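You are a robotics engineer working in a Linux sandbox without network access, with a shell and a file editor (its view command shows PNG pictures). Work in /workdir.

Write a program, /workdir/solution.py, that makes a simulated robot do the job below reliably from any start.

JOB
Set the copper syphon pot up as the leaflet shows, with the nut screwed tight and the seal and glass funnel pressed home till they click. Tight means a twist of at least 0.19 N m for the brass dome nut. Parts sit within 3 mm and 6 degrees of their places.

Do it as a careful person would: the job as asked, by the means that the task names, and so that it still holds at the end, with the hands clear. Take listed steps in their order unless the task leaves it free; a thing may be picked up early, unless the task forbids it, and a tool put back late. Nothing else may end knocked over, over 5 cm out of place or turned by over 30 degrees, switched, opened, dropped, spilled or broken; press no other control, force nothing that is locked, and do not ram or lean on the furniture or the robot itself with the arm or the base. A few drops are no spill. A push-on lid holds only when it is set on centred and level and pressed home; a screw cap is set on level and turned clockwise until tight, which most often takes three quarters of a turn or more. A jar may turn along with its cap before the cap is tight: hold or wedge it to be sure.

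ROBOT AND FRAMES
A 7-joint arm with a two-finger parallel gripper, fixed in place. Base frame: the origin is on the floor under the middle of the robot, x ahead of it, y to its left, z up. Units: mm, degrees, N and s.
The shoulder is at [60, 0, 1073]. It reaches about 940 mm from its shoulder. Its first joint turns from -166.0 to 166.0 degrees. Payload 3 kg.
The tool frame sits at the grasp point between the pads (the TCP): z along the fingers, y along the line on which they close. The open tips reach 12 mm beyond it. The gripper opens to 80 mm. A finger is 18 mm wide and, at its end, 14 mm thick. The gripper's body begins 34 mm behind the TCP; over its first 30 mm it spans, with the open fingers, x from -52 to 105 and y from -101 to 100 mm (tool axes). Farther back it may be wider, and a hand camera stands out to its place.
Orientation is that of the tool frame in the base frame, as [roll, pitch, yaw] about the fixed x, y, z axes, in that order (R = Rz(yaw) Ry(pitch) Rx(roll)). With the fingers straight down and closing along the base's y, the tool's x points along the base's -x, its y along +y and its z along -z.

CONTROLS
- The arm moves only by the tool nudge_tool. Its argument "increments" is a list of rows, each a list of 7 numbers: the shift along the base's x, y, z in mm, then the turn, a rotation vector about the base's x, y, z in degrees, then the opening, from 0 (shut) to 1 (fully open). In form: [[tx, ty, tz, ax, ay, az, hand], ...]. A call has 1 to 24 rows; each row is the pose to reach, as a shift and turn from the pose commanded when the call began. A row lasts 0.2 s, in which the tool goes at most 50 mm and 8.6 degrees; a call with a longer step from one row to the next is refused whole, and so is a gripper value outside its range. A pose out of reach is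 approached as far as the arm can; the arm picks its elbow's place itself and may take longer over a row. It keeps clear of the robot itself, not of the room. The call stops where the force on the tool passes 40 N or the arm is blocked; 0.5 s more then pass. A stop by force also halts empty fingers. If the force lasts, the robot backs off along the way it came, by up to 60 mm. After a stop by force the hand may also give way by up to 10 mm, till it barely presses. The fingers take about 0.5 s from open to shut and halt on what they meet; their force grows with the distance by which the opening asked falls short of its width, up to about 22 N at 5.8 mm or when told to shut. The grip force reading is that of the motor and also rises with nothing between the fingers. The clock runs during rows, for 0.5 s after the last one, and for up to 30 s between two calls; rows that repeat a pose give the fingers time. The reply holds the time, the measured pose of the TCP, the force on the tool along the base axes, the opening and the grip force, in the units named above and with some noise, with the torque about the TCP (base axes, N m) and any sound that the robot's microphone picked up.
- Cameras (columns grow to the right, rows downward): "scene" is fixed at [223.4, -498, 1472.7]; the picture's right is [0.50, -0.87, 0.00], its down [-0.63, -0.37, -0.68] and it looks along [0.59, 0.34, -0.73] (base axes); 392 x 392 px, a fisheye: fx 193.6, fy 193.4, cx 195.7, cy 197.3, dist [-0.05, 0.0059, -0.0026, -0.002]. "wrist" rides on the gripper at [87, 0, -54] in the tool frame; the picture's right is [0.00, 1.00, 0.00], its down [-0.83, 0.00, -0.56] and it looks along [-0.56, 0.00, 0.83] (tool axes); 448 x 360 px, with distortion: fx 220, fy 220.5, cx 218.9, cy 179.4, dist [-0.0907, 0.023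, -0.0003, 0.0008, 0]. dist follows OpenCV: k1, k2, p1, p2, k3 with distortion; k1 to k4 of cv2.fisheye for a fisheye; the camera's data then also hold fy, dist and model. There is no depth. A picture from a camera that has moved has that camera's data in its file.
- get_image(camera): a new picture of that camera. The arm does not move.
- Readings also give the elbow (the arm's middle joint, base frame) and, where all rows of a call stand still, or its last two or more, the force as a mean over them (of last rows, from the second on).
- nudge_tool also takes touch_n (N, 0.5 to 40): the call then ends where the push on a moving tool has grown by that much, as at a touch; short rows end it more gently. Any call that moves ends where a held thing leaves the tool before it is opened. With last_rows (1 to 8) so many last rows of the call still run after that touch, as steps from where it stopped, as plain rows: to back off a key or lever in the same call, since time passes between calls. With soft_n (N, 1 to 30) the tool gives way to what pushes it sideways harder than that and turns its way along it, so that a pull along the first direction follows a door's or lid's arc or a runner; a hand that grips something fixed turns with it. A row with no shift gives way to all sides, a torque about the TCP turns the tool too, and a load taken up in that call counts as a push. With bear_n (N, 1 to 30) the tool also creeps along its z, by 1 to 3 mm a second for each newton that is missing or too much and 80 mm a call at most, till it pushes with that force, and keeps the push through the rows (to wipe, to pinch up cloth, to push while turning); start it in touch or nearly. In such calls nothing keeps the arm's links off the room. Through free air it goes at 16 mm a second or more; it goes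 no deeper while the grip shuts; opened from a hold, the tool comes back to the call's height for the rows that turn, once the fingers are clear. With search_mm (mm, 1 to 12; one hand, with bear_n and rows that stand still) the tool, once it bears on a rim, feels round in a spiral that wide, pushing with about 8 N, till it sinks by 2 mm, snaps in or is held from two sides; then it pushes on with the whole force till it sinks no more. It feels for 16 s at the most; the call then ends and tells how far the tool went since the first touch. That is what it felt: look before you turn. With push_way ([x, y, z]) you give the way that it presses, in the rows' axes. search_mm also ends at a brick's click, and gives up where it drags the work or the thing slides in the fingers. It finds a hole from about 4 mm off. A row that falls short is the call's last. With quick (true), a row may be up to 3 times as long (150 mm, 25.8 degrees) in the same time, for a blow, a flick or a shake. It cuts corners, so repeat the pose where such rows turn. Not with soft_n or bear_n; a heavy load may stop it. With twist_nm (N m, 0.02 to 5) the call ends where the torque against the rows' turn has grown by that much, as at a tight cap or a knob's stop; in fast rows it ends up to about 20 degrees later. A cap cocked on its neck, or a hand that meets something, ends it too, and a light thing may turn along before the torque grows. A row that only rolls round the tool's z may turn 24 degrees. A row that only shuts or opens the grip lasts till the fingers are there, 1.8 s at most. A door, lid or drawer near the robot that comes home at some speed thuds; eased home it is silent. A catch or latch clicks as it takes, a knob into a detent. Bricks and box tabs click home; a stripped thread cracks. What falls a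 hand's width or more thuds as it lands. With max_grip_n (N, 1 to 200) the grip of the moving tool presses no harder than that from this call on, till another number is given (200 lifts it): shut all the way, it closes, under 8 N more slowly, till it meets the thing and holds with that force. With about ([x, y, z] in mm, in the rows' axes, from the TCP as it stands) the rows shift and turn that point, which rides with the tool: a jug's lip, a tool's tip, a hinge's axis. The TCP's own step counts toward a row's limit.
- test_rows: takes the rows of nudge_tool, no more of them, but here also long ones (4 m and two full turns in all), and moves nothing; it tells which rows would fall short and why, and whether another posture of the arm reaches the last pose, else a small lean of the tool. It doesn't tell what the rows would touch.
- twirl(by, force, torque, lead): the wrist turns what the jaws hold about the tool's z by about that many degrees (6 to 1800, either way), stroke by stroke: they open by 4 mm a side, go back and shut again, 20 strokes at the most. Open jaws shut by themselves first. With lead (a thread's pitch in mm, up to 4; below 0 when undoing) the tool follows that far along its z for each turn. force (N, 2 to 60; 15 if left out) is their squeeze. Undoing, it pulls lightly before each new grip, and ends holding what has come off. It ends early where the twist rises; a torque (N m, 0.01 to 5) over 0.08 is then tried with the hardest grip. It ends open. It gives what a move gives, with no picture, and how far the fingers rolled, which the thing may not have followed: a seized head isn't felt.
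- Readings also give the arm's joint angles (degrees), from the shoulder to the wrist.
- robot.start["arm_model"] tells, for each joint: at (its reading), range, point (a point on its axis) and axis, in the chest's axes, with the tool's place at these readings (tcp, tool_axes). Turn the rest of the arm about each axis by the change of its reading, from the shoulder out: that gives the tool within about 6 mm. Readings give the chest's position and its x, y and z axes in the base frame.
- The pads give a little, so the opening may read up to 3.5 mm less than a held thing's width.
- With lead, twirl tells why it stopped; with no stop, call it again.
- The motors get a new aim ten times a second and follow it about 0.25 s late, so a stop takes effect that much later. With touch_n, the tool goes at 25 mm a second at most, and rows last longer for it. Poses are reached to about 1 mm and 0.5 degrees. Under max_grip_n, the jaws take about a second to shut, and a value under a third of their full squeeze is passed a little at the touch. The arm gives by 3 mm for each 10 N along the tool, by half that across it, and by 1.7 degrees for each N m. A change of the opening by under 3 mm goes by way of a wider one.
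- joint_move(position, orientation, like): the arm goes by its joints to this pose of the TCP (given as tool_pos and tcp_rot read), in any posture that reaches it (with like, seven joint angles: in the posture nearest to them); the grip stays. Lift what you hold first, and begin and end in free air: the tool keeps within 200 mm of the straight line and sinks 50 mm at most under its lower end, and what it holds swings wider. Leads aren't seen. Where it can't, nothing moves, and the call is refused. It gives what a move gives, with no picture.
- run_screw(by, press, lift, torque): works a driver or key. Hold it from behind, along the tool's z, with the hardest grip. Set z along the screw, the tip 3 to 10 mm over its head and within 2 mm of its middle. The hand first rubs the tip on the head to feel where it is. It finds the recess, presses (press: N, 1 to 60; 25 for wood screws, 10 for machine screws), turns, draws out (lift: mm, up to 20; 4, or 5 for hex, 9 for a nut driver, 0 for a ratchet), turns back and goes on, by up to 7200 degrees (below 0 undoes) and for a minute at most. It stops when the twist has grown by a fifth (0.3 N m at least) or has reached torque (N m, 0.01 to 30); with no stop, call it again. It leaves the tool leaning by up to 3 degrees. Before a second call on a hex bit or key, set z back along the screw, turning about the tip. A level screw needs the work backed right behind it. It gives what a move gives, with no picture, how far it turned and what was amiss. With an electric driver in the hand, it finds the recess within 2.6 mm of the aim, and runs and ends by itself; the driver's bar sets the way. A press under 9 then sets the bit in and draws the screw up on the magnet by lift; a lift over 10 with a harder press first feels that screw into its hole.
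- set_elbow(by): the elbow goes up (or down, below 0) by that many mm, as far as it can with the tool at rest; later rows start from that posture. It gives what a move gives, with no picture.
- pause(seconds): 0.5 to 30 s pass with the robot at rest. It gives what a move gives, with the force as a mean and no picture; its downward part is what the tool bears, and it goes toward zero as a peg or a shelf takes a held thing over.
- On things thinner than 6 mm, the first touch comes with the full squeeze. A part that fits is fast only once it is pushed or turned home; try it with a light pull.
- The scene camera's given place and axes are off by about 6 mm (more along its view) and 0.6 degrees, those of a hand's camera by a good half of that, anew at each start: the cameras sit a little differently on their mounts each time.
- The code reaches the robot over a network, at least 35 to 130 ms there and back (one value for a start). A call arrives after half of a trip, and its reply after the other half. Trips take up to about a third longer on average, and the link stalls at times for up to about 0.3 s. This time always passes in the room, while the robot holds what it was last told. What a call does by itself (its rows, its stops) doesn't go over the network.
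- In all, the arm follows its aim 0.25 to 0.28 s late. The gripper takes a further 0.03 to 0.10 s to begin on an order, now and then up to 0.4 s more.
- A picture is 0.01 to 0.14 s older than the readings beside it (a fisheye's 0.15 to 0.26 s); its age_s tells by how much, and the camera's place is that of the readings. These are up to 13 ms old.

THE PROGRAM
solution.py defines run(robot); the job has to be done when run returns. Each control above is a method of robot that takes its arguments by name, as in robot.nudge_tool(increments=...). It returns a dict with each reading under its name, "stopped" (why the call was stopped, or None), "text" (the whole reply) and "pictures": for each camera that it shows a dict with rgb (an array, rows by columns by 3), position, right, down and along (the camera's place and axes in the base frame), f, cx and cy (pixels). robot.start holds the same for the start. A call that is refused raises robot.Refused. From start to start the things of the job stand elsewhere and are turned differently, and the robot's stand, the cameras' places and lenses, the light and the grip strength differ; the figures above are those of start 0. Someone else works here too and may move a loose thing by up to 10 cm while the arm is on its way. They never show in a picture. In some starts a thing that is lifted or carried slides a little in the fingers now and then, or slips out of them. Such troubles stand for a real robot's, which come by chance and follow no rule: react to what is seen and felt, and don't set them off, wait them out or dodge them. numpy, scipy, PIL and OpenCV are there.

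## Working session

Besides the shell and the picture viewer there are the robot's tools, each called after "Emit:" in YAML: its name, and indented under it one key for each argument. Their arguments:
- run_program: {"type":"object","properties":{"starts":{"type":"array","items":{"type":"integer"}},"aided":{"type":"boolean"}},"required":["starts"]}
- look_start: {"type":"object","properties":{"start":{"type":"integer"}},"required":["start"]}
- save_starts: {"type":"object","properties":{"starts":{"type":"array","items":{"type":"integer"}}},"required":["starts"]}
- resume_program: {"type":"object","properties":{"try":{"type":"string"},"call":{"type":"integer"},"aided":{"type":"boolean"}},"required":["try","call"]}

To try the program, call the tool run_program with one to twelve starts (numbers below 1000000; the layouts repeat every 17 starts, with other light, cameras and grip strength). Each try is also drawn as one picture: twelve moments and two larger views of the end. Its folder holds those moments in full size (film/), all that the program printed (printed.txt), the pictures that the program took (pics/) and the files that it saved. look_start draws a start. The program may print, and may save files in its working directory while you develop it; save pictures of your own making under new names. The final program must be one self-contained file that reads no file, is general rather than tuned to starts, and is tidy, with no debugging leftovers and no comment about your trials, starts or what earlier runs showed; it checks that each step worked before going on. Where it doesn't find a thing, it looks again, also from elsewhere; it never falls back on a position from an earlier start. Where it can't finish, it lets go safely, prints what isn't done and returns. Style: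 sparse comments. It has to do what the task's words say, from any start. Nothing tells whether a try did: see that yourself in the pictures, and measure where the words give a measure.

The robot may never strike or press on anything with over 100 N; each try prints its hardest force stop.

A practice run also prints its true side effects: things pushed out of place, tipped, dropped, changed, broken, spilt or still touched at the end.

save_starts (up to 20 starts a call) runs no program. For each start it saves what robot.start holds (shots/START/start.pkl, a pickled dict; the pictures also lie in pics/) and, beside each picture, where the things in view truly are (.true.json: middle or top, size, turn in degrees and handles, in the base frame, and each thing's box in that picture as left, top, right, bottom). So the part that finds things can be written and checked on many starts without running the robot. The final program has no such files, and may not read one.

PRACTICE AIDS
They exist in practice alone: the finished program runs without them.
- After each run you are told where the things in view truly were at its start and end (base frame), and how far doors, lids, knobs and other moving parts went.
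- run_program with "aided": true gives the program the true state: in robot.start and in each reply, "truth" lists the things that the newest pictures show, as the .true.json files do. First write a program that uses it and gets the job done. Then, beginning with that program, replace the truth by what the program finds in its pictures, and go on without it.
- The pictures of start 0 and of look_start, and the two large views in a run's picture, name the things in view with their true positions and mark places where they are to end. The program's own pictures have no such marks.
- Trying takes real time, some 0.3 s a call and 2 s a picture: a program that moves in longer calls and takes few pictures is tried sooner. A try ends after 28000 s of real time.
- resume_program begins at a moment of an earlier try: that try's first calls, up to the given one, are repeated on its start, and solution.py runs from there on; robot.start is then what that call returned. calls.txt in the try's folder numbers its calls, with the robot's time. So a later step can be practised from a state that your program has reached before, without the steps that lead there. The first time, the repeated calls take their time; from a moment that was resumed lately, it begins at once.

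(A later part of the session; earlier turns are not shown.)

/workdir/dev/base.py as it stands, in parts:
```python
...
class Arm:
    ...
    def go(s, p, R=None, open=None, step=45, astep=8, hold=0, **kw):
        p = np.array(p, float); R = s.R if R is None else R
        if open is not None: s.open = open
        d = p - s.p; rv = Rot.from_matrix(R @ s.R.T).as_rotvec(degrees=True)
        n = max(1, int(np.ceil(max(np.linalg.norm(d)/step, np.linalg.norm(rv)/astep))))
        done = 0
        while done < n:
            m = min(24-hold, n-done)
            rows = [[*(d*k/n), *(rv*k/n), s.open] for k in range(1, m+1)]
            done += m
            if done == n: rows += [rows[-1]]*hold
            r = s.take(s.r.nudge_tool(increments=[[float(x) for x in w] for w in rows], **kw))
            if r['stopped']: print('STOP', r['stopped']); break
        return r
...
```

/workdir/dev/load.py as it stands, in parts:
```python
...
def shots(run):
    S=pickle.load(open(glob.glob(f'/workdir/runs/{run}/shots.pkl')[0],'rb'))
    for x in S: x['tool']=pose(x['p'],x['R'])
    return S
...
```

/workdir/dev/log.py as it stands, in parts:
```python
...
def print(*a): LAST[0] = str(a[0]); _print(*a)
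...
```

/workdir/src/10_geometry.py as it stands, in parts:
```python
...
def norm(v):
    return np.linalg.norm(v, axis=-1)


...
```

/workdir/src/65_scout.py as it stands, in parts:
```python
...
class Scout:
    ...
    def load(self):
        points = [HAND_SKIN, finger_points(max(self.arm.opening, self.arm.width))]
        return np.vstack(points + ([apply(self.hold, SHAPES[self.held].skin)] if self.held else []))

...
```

Emit:
run_program:
  starts: [17,18,20,21,26,27,28,29,30,31,32,33]
  aided: true

```text
start 17: the program ran to its end; ended at 886 s after 419 calls; force stops 0; side effects: none; picture: runs/027_start17/film.png
truly, at the start (base frame, mm): copper spirit burner middle [637.0, 396.0, 769.0], turned -35.0 degrees; white wick holder middle [415.0, 712.0, 775.0], turned -25.0 degrees; steel snuffer middle [492.0, 338.0, 761.0], turned -68.0 degrees; steel windscreen middle [672.0, 263.0, 777.0], turned -36.0 degrees; copper fork arm middle [317.0, 611.0, 754.0], turned -32.0 degrees; collared glass globe middle [491.0, 700.0, 818.0], turned -25.0 degrees; white cloth filter middle [347.0, 751.0, 803.0], turned -25.0 degrees; copper syphon lid middle [757.0, 379.0, 764.0], turned -56.0 degrees; round handled stirrer middle [470.0, 763.0, 823.0], turned -25.0 degrees; brass dome nut middle [419.0, 578.0, 761.0], turned -54.0 degrees; red rubber seal middle [451.0, 400.0, 760.0], turned -37.0 degrees; small glass funnel middle [415.0, 772.0, 877.0], turned -25.0 degrees
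truly, at the end (base frame, mm): copper spirit burner middle [548.0, 483.0, 782.0], turned 147.0 degrees; steel windscreen middle [549.0, 483.0, 814.0], turned 28.0 degrees; copper fork arm middle [523.0, 505.0, 944.0], turned -46.0 degrees; collared glass globe middle [546.0, 480.0, 905.0], turned -94.0 degrees; white cloth filter middle [545.0, 479.0, 1025.0], turned -46.0 degrees; copper syphon lid middle [546.0, 480.0, 1089.0], turned -38.0 degrees; brass dome nut middle [493.0, 535.0, 960.0], turned -47.0 degrees; red rubber seal middle [546.0, 480.0, 960.0], turned -34.0 degrees; small glass funnel middle [546.0, 480.0, 977.0], turned -46.0 degrees; walnut syphon stand middle [535.0, 495.0, 854.0], turned -44.0 degrees
The syphon pot is set up.

start 18: the program ran to its end; ended at 929 s after 400 calls; force stops 0; side effects: none; picture: runs/027_start18/film.png
truly, at the start (base frame, mm): copper spirit burner middle [621.0, 379.0, 769.0], turned -47.0 degrees; white wick holder middle [367.0, 701.0, 775.0], turned -27.0 degrees; steel snuffer middle [462.0, 387.0, 761.0], turned -58.0 degrees; steel windscreen middle [675.0, 260.0, 777.0], turned -27.0 degrees; copper fork arm middle [306.0, 567.0, 754.0], turned -56.0 degrees; collared glass globe middle [443.0, 687.0, 818.0], turned -27.0 degrees; white cloth filter middle [300.0, 741.0, 803.0], turned -27.0 degrees; copper syphon lid middle [688.0, 444.0, 764.0], turned -44.0 degrees; round handled stirrer middle [423.0, 751.0, 823.0], turned -27.0 degrees; brass dome nut middle [424.0, 418.0, 761.0], turned -27.0 degrees; red rubber seal middle [504.0, 346.0, 760.0], turned -7.0 degrees; small glass funnel middle [368.0, 761.0, 877.0], turned -27.0 degrees
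truly, at the end (base frame, mm): copper spirit burner middle [548.0, 481.0, 782.0], turned 17.0 degrees; steel windscreen middle [549.0, 481.0, 814.0], turned 36.0 degrees; copper fork arm middle [523.0, 503.0, 944.0], turned -46.0 degrees; collared glass globe middle [546.0, 479.0, 905.0], turned -68.0 degrees; white cloth filter middle [546.0, 479.0, 1025.0], turned -49.0 degrees; copper syphon lid middle [546.0, 479.0, 1089.0], turned -103.0 degrees; round handled stirrer middle [608.0, 472.0, 838.0], turned 137.0 degrees; brass dome nut middle [493.0, 534.0, 960.0], turned -44.0 degrees; red rubber seal middle [546.0, 479.0, 960.0], turned 7.0 degrees; small glass funnel middle [546.0, 479.0, 977.0], turned -46.0 degrees; walnut syphon stand middle [534.0, 494.0, 854.0], turned -45.0 degrees
The syphon pot is set up.

start 20: the program ran to its end; ended at 1382 s after 599 calls; force stops 1, the hardest at 43 N; side effects: none; picture: runs/027_start20/film.png
truly, at the start (base frame, mm): copper spirit burner middle [643.0, 399.0, 769.0], turned -59.0 degrees; white wick holder middle [361.0, 715.0, 775.0], turned -32.0 degrees; steel snuffer middle [453.0, 361.0, 761.0], turned -23.0 degrees; steel windscreen middle [628.0, 264.0, 777.0], turned -45.0 degrees; copper fork arm middle [362.0, 567.0, 754.0], turned -34.0 degrees; collared glass globe middle [435.0, 694.0, 818.0], turned -32.0 degrees; white cloth filter middle [298.0, 761.0, 803.0], turned -32.0 degrees; copper syphon lid middle [765.0, 347.0, 764.0], turned -41.0 degrees; round handled stirrer middle [422.0, 759.0, 823.0], turned -32.0 degrees; brass dome nut middle [453.0, 429.0, 761.0], turned -74.0 degrees; red rubber seal middle [516.0, 313.0, 760.0], turned -29.0 degrees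; small glass funnel middle [368.0, 774.0, 877.0], turned -32.0 degrees; walnut syphon stand middle [535.0, 493.0, 854.0], turned -45.0 degrees
truly, at the end (base frame, mm): copper spirit burner middle [548.0, 480.0, 782.0], turned 55.0 degrees; steel snuffer middle [548.0, 480.0, 822.0], turned 27.0 degrees; steel windscreen middle [548.0, 480.0, 814.0], turned 18.0 degrees; copper fork arm middle [523.0, 503.0, 944.0], turned -46.0 degrees; collared glass globe middle [546.0, 480.0, 905.0], turned -73.0 degrees; white cloth filter middle [546.0, 480.0, 1026.0], turned -67.0 degrees; copper syphon lid middle [546.0, 480.0, 1090.0], turned -49.0 degrees; round handled stirrer middle [583.0, 488.0, 809.0], turned 146.0 degrees; brass dome nut middle [493.0, 534.0, 960.0], turned -91.0 degrees; red rubber seal middle [546.0, 480.0, 961.0], turned -18.0 degrees; small glass funnel middle [546.0, 480.0, 978.0], turned -64.0 degrees; beech drying board middle [668.0, 406.0, 831.0], turned 54.0 degrees; walnut syphon stand middle [535.0, 493.0, 854.0], turned -45.0 degrees
fork arm: it slipped out of the fingers
fork arm: it slipped out of the fingers
stirrer: the stand is not where it was
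stirrer: it does not sit in its place
stirrer: it is not found
stirrer: it is not found
stirrer: it is not found
stirrer: it does not stay in its place
Stopped: the stirrer would not go in its place. Not done: stirrer.

start 21: the program ran to its end; ended at 852 s after 409 calls; force stops 0; side effects: none; picture: runs/027_start21/film.png
truly, at the start (base frame, mm): copper spirit burner middle [623.0, 389.0, 769.0], turned -45.0 degrees; white wick holder middle [398.0, 694.0, 775.0], turned -15.0 degrees; steel snuffer middle [423.0, 458.0, 761.0], turned -57.0 degrees; steel windscreen middle [632.0, 269.0, 777.0], turned -53.0 degrees; copper fork arm middle [338.0, 560.0, 754.0], turned -49.0 degrees; collared glass globe middle [475.0, 696.0, 818.0], turned -15.0 degrees; white cloth filter middle [324.0, 720.0, 803.0], turned -15.0 degrees; copper syphon lid middle [766.0, 356.0, 764.0], turned -55.0 degrees; round handled stirrer middle [443.0, 754.0, 823.0], turned -15.0 degrees; brass dome nut middle [454.0, 404.0, 761.0], turned -42.0 degrees; red rubber seal middle [516.0, 356.0, 760.0], turned -29.0 degrees; small glass funnel middle [387.0, 753.0, 877.0], turned -15.0 degrees
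truly, at the end (base frame, mm): copper spirit burner middle [548.0, 481.0, 782.0], turned 138.0 degrees; steel windscreen middle [548.0, 481.0, 814.0], turned 11.0 degrees; copper fork arm middle [524.0, 503.0, 944.0], turned -46.0 degrees; collared glass globe middle [547.0, 479.0, 905.0], turned -95.0 degrees; white cloth filter middle [547.0, 479.0, 1025.0], turned -34.0 degrees; copper syphon lid middle [548.0, 479.0, 1089.0], turned -41.0 degrees; brass dome nut middle [494.0, 534.0, 960.0], turned -56.0 degrees; red rubber seal middle [547.0, 479.0, 960.0], turned -15.0 degrees; small glass funnel middle [547.0, 479.0, 977.0], turned -34.0 degrees; walnut syphon stand middle [535.0, 493.0, 854.0], turned -45.0 degrees
The syphon pot is set up.

start 26: the program ran to its end; ended at 568 s after 291 calls; force stops 1, the hardest at 40 N; side effects: none; picture: runs/027_start26/film.png
truly, at the start (base frame, mm): copper spirit burner middle [637.0, 380.0, 769.0], turned -49.0 degrees; white wick holder middle [407.0, 717.0, 775.0], turned -21.0 degrees; steel snuffer middle [484.0, 326.0, 761.0], turned -65.0 degrees; steel windscreen middle [697.0, 260.0, 777.0], turned -61.0 degrees; copper fork arm middle [339.0, 606.0, 754.0], turned -58.0 degrees; collared glass globe middle [484.0, 711.0, 818.0], turned -21.0 degrees; white cloth filter middle [336.0, 751.0, 803.0], turned -21.0 degrees; copper syphon lid middle [753.0, 369.0, 764.0], turned -43.0 degrees; round handled stirrer middle [458.0, 772.0, 823.0], turned -21.0 degrees; brass dome nut middle [473.0, 423.0, 761.0], turned -62.0 degrees; red rubber seal middle [583.0, 295.0, 760.0], turned -42.0 degrees; small glass funnel middle [402.0, 777.0, 877.0], turned -21.0 degrees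; walnut syphon stand middle [535.0, 493.0, 854.0], turned -45.0 degrees
truly, at the end (base frame, mm): copper spirit burner middle [535.0, 555.0, 782.0], turned 67.0 degrees; steel snuffer middle [535.0, 555.0, 822.0], turned 17.0 degrees; steel windscreen middle [535.0, 556.0, 814.0], turned 31.0 degrees; copper fork arm middle [503.0, 565.0, 936.0], turned -18.0 degrees; collared glass globe middle [484.0, 711.0, 818.0], turned -21.0 degrees; white cloth filter middle [336.0, 751.0, 803.0], turned -21.0 degrees; copper syphon lid middle [753.0, 369.0, 764.0], turned -43.0 degrees; round handled stirrer middle [458.0, 772.0, 823.0], turned -21.0 degrees; brass dome nut middle [462.0, 578.0, 967.0], turned -158.0 degrees; red rubber seal middle [583.0, 295.0, 760.0], turned -42.0 degrees; small glass funnel middle [402.0, 777.0, 877.0], turned -21.0 degrees; walnut syphon stand middle [518.0, 560.0, 854.0], turned -18.0 degrees
nut: it is not on the post
nut: it is not found
nut: it is not found
nut: it is not found
nut: it is not found
nut: it is not found
Stopped: the nut would not go in its place. Not done: nut, globe, seal, funnel, filter, lid, stirrer.

start 27: the program ran to its end; ended at 839 s after 370 calls; force stops 0; side effects: none; picture: runs/027_start27/film.png
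truly, at the start (base frame, mm): copper spirit burner middle [644.0, 380.0, 769.0], turned -46.0 degrees; white wick holder middle [369.0, 691.0, 775.0], turned -64.0 degrees; steel snuffer middle [497.0, 349.0, 761.0], turned -12.0 degrees; steel windscreen middle [696.0, 249.0, 777.0], turned -19.0 degrees; copper fork arm middle [304.0, 547.0, 754.0], turned -64.0 degrees; collared glass globe middle [422.0, 635.0, 818.0], turned -64.0 degrees; white cloth filter middle [340.0, 764.0, 803.0], turned -64.0 degrees; copper syphon lid middle [778.0, 340.0, 764.0], turned -41.0 degrees; round handled stirrer middle [444.0, 697.0, 823.0], turned -64.0 degrees; brass dome nut middle [433.0, 415.0, 761.0], turned -39.0 degrees; red rubber seal middle [547.0, 300.0, 760.0], turned -13.0 degrees; small glass funnel middle [406.0, 738.0, 877.0], turned -64.0 degrees
truly, at the end (base frame, mm): copper spirit burner middle [549.0, 484.0, 782.0], turned 55.0 degrees; steel windscreen middle [550.0, 484.0, 814.0], turned 47.0 degrees; copper fork arm middle [524.0, 507.0, 944.0], turned -43.0 degrees; collared glass globe middle [549.0, 484.0, 905.0], turned -102.0 degrees; white cloth filter middle [549.0, 484.0, 1025.0], turned -66.0 degrees; copper syphon lid middle [549.0, 484.0, 1089.0], turned -24.0 degrees; brass dome nut middle [492.0, 536.0, 960.0], turned -53.0 degrees; red rubber seal middle [549.0, 484.0, 960.0], turned -7.0 degrees; small glass funnel middle [549.0, 484.0, 977.0], turned -78.0 degrees; walnut syphon stand middle [535.0, 496.0, 854.0], turned -43.0 degrees
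The syphon pot is set up.

start 28: the program ran to its end; ended at 1096 s after 542 calls; force stops 0; side effects: none; picture: runs/027_start28/film.png
truly, at the start (base frame, mm): copper spirit burner middle [622.0, 384.0, 769.0], turned -39.0 degrees; white wick holder middle [364.0, 687.0, 775.0], turned -26.0 degrees; steel snuffer middle [499.0, 362.0, 761.0], turned -68.0 degrees; steel windscreen middle [677.0, 272.0, 777.0], turned -12.0 degrees; copper fork arm middle [343.0, 530.0, 754.0], turned -43.0 degrees; collared glass globe middle [440.0, 674.0, 818.0], turned -26.0 degrees; white cloth filter middle [297.0, 726.0, 803.0], turned -26.0 degrees; copper syphon lid middle [742.0, 389.0, 764.0], turned -52.0 degrees; round handled stirrer middle [420.0, 738.0, 823.0], turned -26.0 degrees; brass dome nut middle [444.0, 395.0, 761.0], turned -41.0 degrees; red rubber seal middle [590.0, 307.0, 760.0], turned -30.0 degrees; small glass funnel middle [364.0, 746.0, 877.0], turned -26.0 degrees
truly, at the end (base frame, mm): copper spirit burner middle [549.0, 483.0, 782.0], turned 158.0 degrees; steel windscreen middle [549.0, 483.0, 814.0], turned 53.0 degrees; copper fork arm middle [523.0, 504.0, 944.0], turned -46.0 degrees; collared glass globe middle [546.0, 480.0, 905.0], turned -118.0 degrees; white cloth filter middle [545.0, 480.0, 1025.0], turned -46.0 degrees; copper syphon lid middle [546.0, 480.0, 1089.0], turned -38.0 degrees; brass dome nut middle [493.0, 535.0, 960.0], turned -53.0 degrees; red rubber seal middle [546.0, 480.0, 960.0], turned -17.0 degrees; small glass funnel middle [546.0, 480.0, 977.0], turned -46.0 degrees; walnut syphon stand middle [535.0, 495.0, 854.0], turned -44.0 degrees
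seal: it does not click home
seal: it does not click home
seal: it does not click home
The syphon pot is set up.

start 29: the program ran to its end; ended at 817 s after 402 calls; force stops 0; side effects: none; picture: runs/027_start29/film.png
truly, at the start (base frame, mm): copper spirit burner middle [638.0, 379.0, 769.0], turned -44.0 degrees; white wick holder middle [393.0, 687.0, 775.0], turned -40.0 degrees; steel snuffer middle [398.0, 413.0, 761.0], turned -39.0 degrees; steel windscreen middle [698.0, 267.0, 777.0], turned -71.0 degrees; copper fork arm middle [314.0, 582.0, 754.0], turned -46.0 degrees; collared glass globe middle [463.0, 656.0, 818.0], turned -40.0 degrees; white cloth filter middle [337.0, 742.0, 803.0], turned -40.0 degrees; copper syphon lid middle [753.0, 370.0, 764.0], turned -41.0 degrees; round handled stirrer middle [459.0, 722.0, 823.0], turned -40.0 degrees; brass dome nut middle [429.0, 463.0, 761.0], turned -64.0 degrees; red rubber seal middle [526.0, 324.0, 760.0], turned -68.0 degrees; small glass funnel middle [407.0, 745.0, 877.0], turned -40.0 degrees; walnut syphon stand middle [535.0, 493.0, 854.0], turned -45.0 degrees; beech drying board middle [425.0, 704.0, 810.0], turned -40.0 degrees
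truly, at the end (base frame, mm): copper spirit burner middle [550.0, 486.0, 782.0], turned 46.0 degrees; steel windscreen middle [550.0, 487.0, 814.0], turned -6.0 degrees; copper fork arm middle [524.0, 508.0, 944.0], turned -45.0 degrees; collared glass globe middle [547.0, 485.0, 905.0], turned -82.0 degrees; white cloth filter middle [546.0, 485.0, 1025.0], turned -58.0 degrees; copper syphon lid middle [547.0, 486.0, 1089.0], turned -26.0 degrees; brass dome nut middle [494.0, 538.0, 960.0], turned -90.0 degrees; red rubber seal middle [547.0, 485.0, 960.0], turned -54.0 degrees; small glass funnel middle [547.0, 485.0, 977.0], turned -59.0 degrees; walnut syphon stand middle [536.0, 499.0, 854.0], turned -43.0 degrees
The syphon pot is set up.

start 30: the program ran to its end; ended at 417 s after 231 calls; force stops 0; side effects: none; picture: runs/027_start30/film.png
truly, at the start (base frame, mm): copper spirit burner middle [644.0, 412.0, 769.0], turned -47.0 degrees; steel snuffer middle [477.0, 345.0, 761.0], turned -63.0 degrees; steel windscreen middle [630.0, 281.0, 777.0], turned -72.0 degrees; copper fork arm middle [319.0, 592.0, 754.0], turned -37.0 degrees; collared glass globe middle [401.0, 664.0, 818.0], turned -44.0 degrees; white cloth filter middle [280.0, 757.0, 803.0], turned -44.0 degrees; copper syphon lid middle [739.0, 378.0, 764.0], turned -45.0 degrees; round handled stirrer middle [401.0, 730.0, 823.0], turned -44.0 degrees; brass dome nut middle [436.0, 430.0, 761.0], turned -64.0 degrees; red rubber seal middle [527.0, 323.0, 760.0], turned -38.0 degrees; small glass funnel middle [351.0, 756.0, 877.0], turned -44.0 degrees
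truly, at the end (base frame, mm): copper spirit burner middle [549.0, 480.0, 782.0], turned 136.0 degrees; white wick holder middle [549.0, 481.0, 806.0], turned -20.0 degrees; steel snuffer middle [540.0, 364.0, 760.0], turned 91.0 degrees; steel windscreen middle [630.0, 281.0, 777.0], turned -72.0 degrees; copper fork arm middle [319.0, 592.0, 754.0], turned -37.0 degrees; collared glass globe middle [401.0, 664.0, 818.0], turned -44.0 degrees; white cloth filter middle [280.0, 757.0, 803.0], turned -44.0 degrees; copper syphon lid middle [739.0, 378.0, 764.0], turned -45.0 degrees; round handled stirrer middle [401.0, 730.0, 823.0], turned -44.0 degrees; brass dome nut middle [436.0, 430.0, 761.0], turned -64.0 degrees; red rubber seal middle [527.0, 323.0, 760.0], turned -38.0 degrees; small glass funnel middle [351.0, 756.0, 877.0], turned -44.0 degrees; walnut syphon stand middle [535.0, 493.0, 854.0], turned -45.0 degrees
snuffer: it slipped out of the fingers
snuffer: the fingers did not close on it
snuffer: the fingers did not close on it
snuffer: the fingers did not close on it
snuffer: the fingers did not close on it
snuffer: the fingers did not close on it
Stopped: the snuffer would not go in its place. Not done: snuffer, windscreen, fork arm, nut, globe, seal, funnel, filter, lid, stirrer.

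start 31: the program ran to its end; ended at 902 s after 372 calls; force stops 0; side effects: none; picture: runs/027_start31/film.png
truly, at the start (base frame, mm): copper spirit burner middle [648.0, 410.0, 769.0], turned -43.0 degrees; white wick holder middle [364.0, 660.0, 775.0], turned -46.0 degrees; steel snuffer middle [475.0, 426.0, 761.0], turned -60.0 degrees; steel windscreen middle [642.0, 259.0, 777.0], turned -67.0 degrees; copper fork arm middle [332.0, 534.0, 754.0], turned -57.0 degrees; collared glass globe middle [432.0, 622.0, 818.0], turned -46.0 degrees; white cloth filter middle [314.0, 720.0, 803.0], turned -46.0 degrees; copper syphon lid middle [768.0, 353.0, 764.0], turned -27.0 degrees; round handled stirrer middle [434.0, 689.0, 823.0], turned -46.0 degrees; brass dome nut middle [430.0, 390.0, 761.0], turned -80.0 degrees; red rubber seal middle [494.0, 349.0, 760.0], turned -47.0 degrees; small glass funnel middle [385.0, 716.0, 877.0], turned -46.0 degrees
truly, at the end (base frame, mm): steel windscreen middle [548.0, 480.0, 814.0], turned -4.0 degrees; copper fork arm middle [523.0, 503.0, 944.0], turned -47.0 degrees; collared glass globe middle [546.0, 479.0, 905.0], turned -95.0 degrees; white cloth filter middle [546.0, 478.0, 1025.0], turned -60.0 degrees; copper syphon lid middle [546.0, 478.0, 1089.0], turned -14.0 degrees; brass dome nut middle [494.0, 534.0, 960.0], turned -95.0 degrees; red rubber seal middle [546.0, 479.0, 960.0], turned -34.0 degrees; small glass funnel middle [546.0, 479.0, 977.0], turned -59.0 degrees; walnut syphon stand middle [535.0, 493.0, 854.0], turned -45.0 degrees
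The syphon pot is set up.

start 32: the program ran to its end; ended at 910 s after 416 calls; force stops 0; side effects: none; picture: runs/027_start32/film.png
truly, at the start (base frame, mm): copper spirit burner middle [638.0, 388.0, 769.0], turned -46.0 degrees; white wick holder middle [368.0, 719.0, 775.0], turned -30.0 degrees; steel snuffer middle [472.0, 361.0, 761.0], turned -77.0 degrees; steel windscreen middle [687.0, 272.0, 777.0], turned -16.0 degrees; copper fork arm middle [323.0, 590.0, 754.0], turned -42.0 degrees; collared glass globe middle [443.0, 700.0, 818.0], turned -30.0 degrees; white cloth filter middle [304.0, 763.0, 803.0], turned -30.0 degrees; copper syphon lid middle [757.0, 388.0, 764.0], turned -48.0 degrees; round handled stirrer middle [427.0, 765.0, 823.0], turned -30.0 degrees; brass dome nut middle [423.0, 445.0, 761.0], turned -82.0 degrees; red rubber seal middle [541.0, 315.0, 760.0], turned -55.0 degrees; small glass funnel middle [373.0, 778.0, 877.0], turned -30.0 degrees; walnut syphon stand middle [535.0, 493.0, 854.0], turned -45.0 degrees
truly, at the end (base frame, mm): copper fork arm middle [522.0, 505.0, 944.0], turned -47.0 degrees; collared glass globe middle [545.0, 482.0, 905.0], turned -70.0 degrees; white cloth filter middle [545.0, 482.0, 1025.0], turned -59.0 degrees; copper syphon lid middle [545.0, 483.0, 1089.0], turned -36.0 degrees; brass dome nut middle [492.0, 537.0, 960.0], turned -113.0 degrees; red rubber seal middle [545.0, 482.0, 960.0], turned -42.0 degrees; small glass funnel middle [545.0, 482.0, 977.0], turned -59.0 degrees; walnut syphon stand middle [534.0, 496.0, 854.0], turned -44.0 degrees
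The syphon pot is set up.

start 33: the program ran to its end; ended at 860 s after 394 calls; force stops 0; side effects: none; picture: runs/027_start33/film.png
truly, at the start (base frame, mm): copper spirit burner middle [630.0, 381.0, 769.0], turned -46.0 degrees; white wick holder middle [321.0, 704.0, 775.0], turned -51.0 degrees; steel snuffer middle [441.0, 414.0, 761.0], turned -56.0 degrees; steel windscreen middle [687.0, 279.0, 777.0], turned -26.0 degrees; copper fork arm middle [314.0, 561.0, 754.0], turned -61.0 degrees; collared glass globe middle [384.0, 660.0, 818.0], turned -51.0 degrees; white cloth filter middle [277.0, 769.0, 803.0], turned -51.0 degrees; copper syphon lid middle [762.0, 377.0, 764.0], turned -39.0 degrees; round handled stirrer middle [393.0, 726.0, 823.0], turned -51.0 degrees; brass dome nut middle [395.0, 465.0, 761.0], turned -73.0 degrees; red rubber seal middle [533.0, 304.0, 760.0], turned -59.0 degrees; small glass funnel middle [347.0, 758.0, 877.0], turned -51.0 degrees; walnut syphon stand middle [535.0, 493.0, 854.0], turned -45.0 degrees
truly, at the end (base frame, mm): copper spirit burner middle [548.0, 481.0, 782.0], turned 30.0 degrees; steel windscreen middle [548.0, 480.0, 814.0], turned 37.0 degrees; copper fork arm middle [523.0, 504.0, 944.0], turned -46.0 degrees; collared glass globe middle [547.0, 481.0, 905.0], turned -70.0 degrees; white cloth filter middle [546.0, 481.0, 1025.0], turned -66.0 degrees; copper syphon lid middle [547.0, 481.0, 1089.0], turned -26.0 degrees; brass dome nut middle [493.0, 535.0, 960.0], turned -87.0 degrees; red rubber seal middle [547.0, 481.0, 960.0], turned -40.0 degrees; small glass funnel middle [547.0, 481.0, 977.0], turned -71.0 degrees; walnut syphon stand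 middle [535.0, 494.0, 854.0], turned -45.0 degrees
lid: it slipped out of the fingers
The syphon pot is set up.
```

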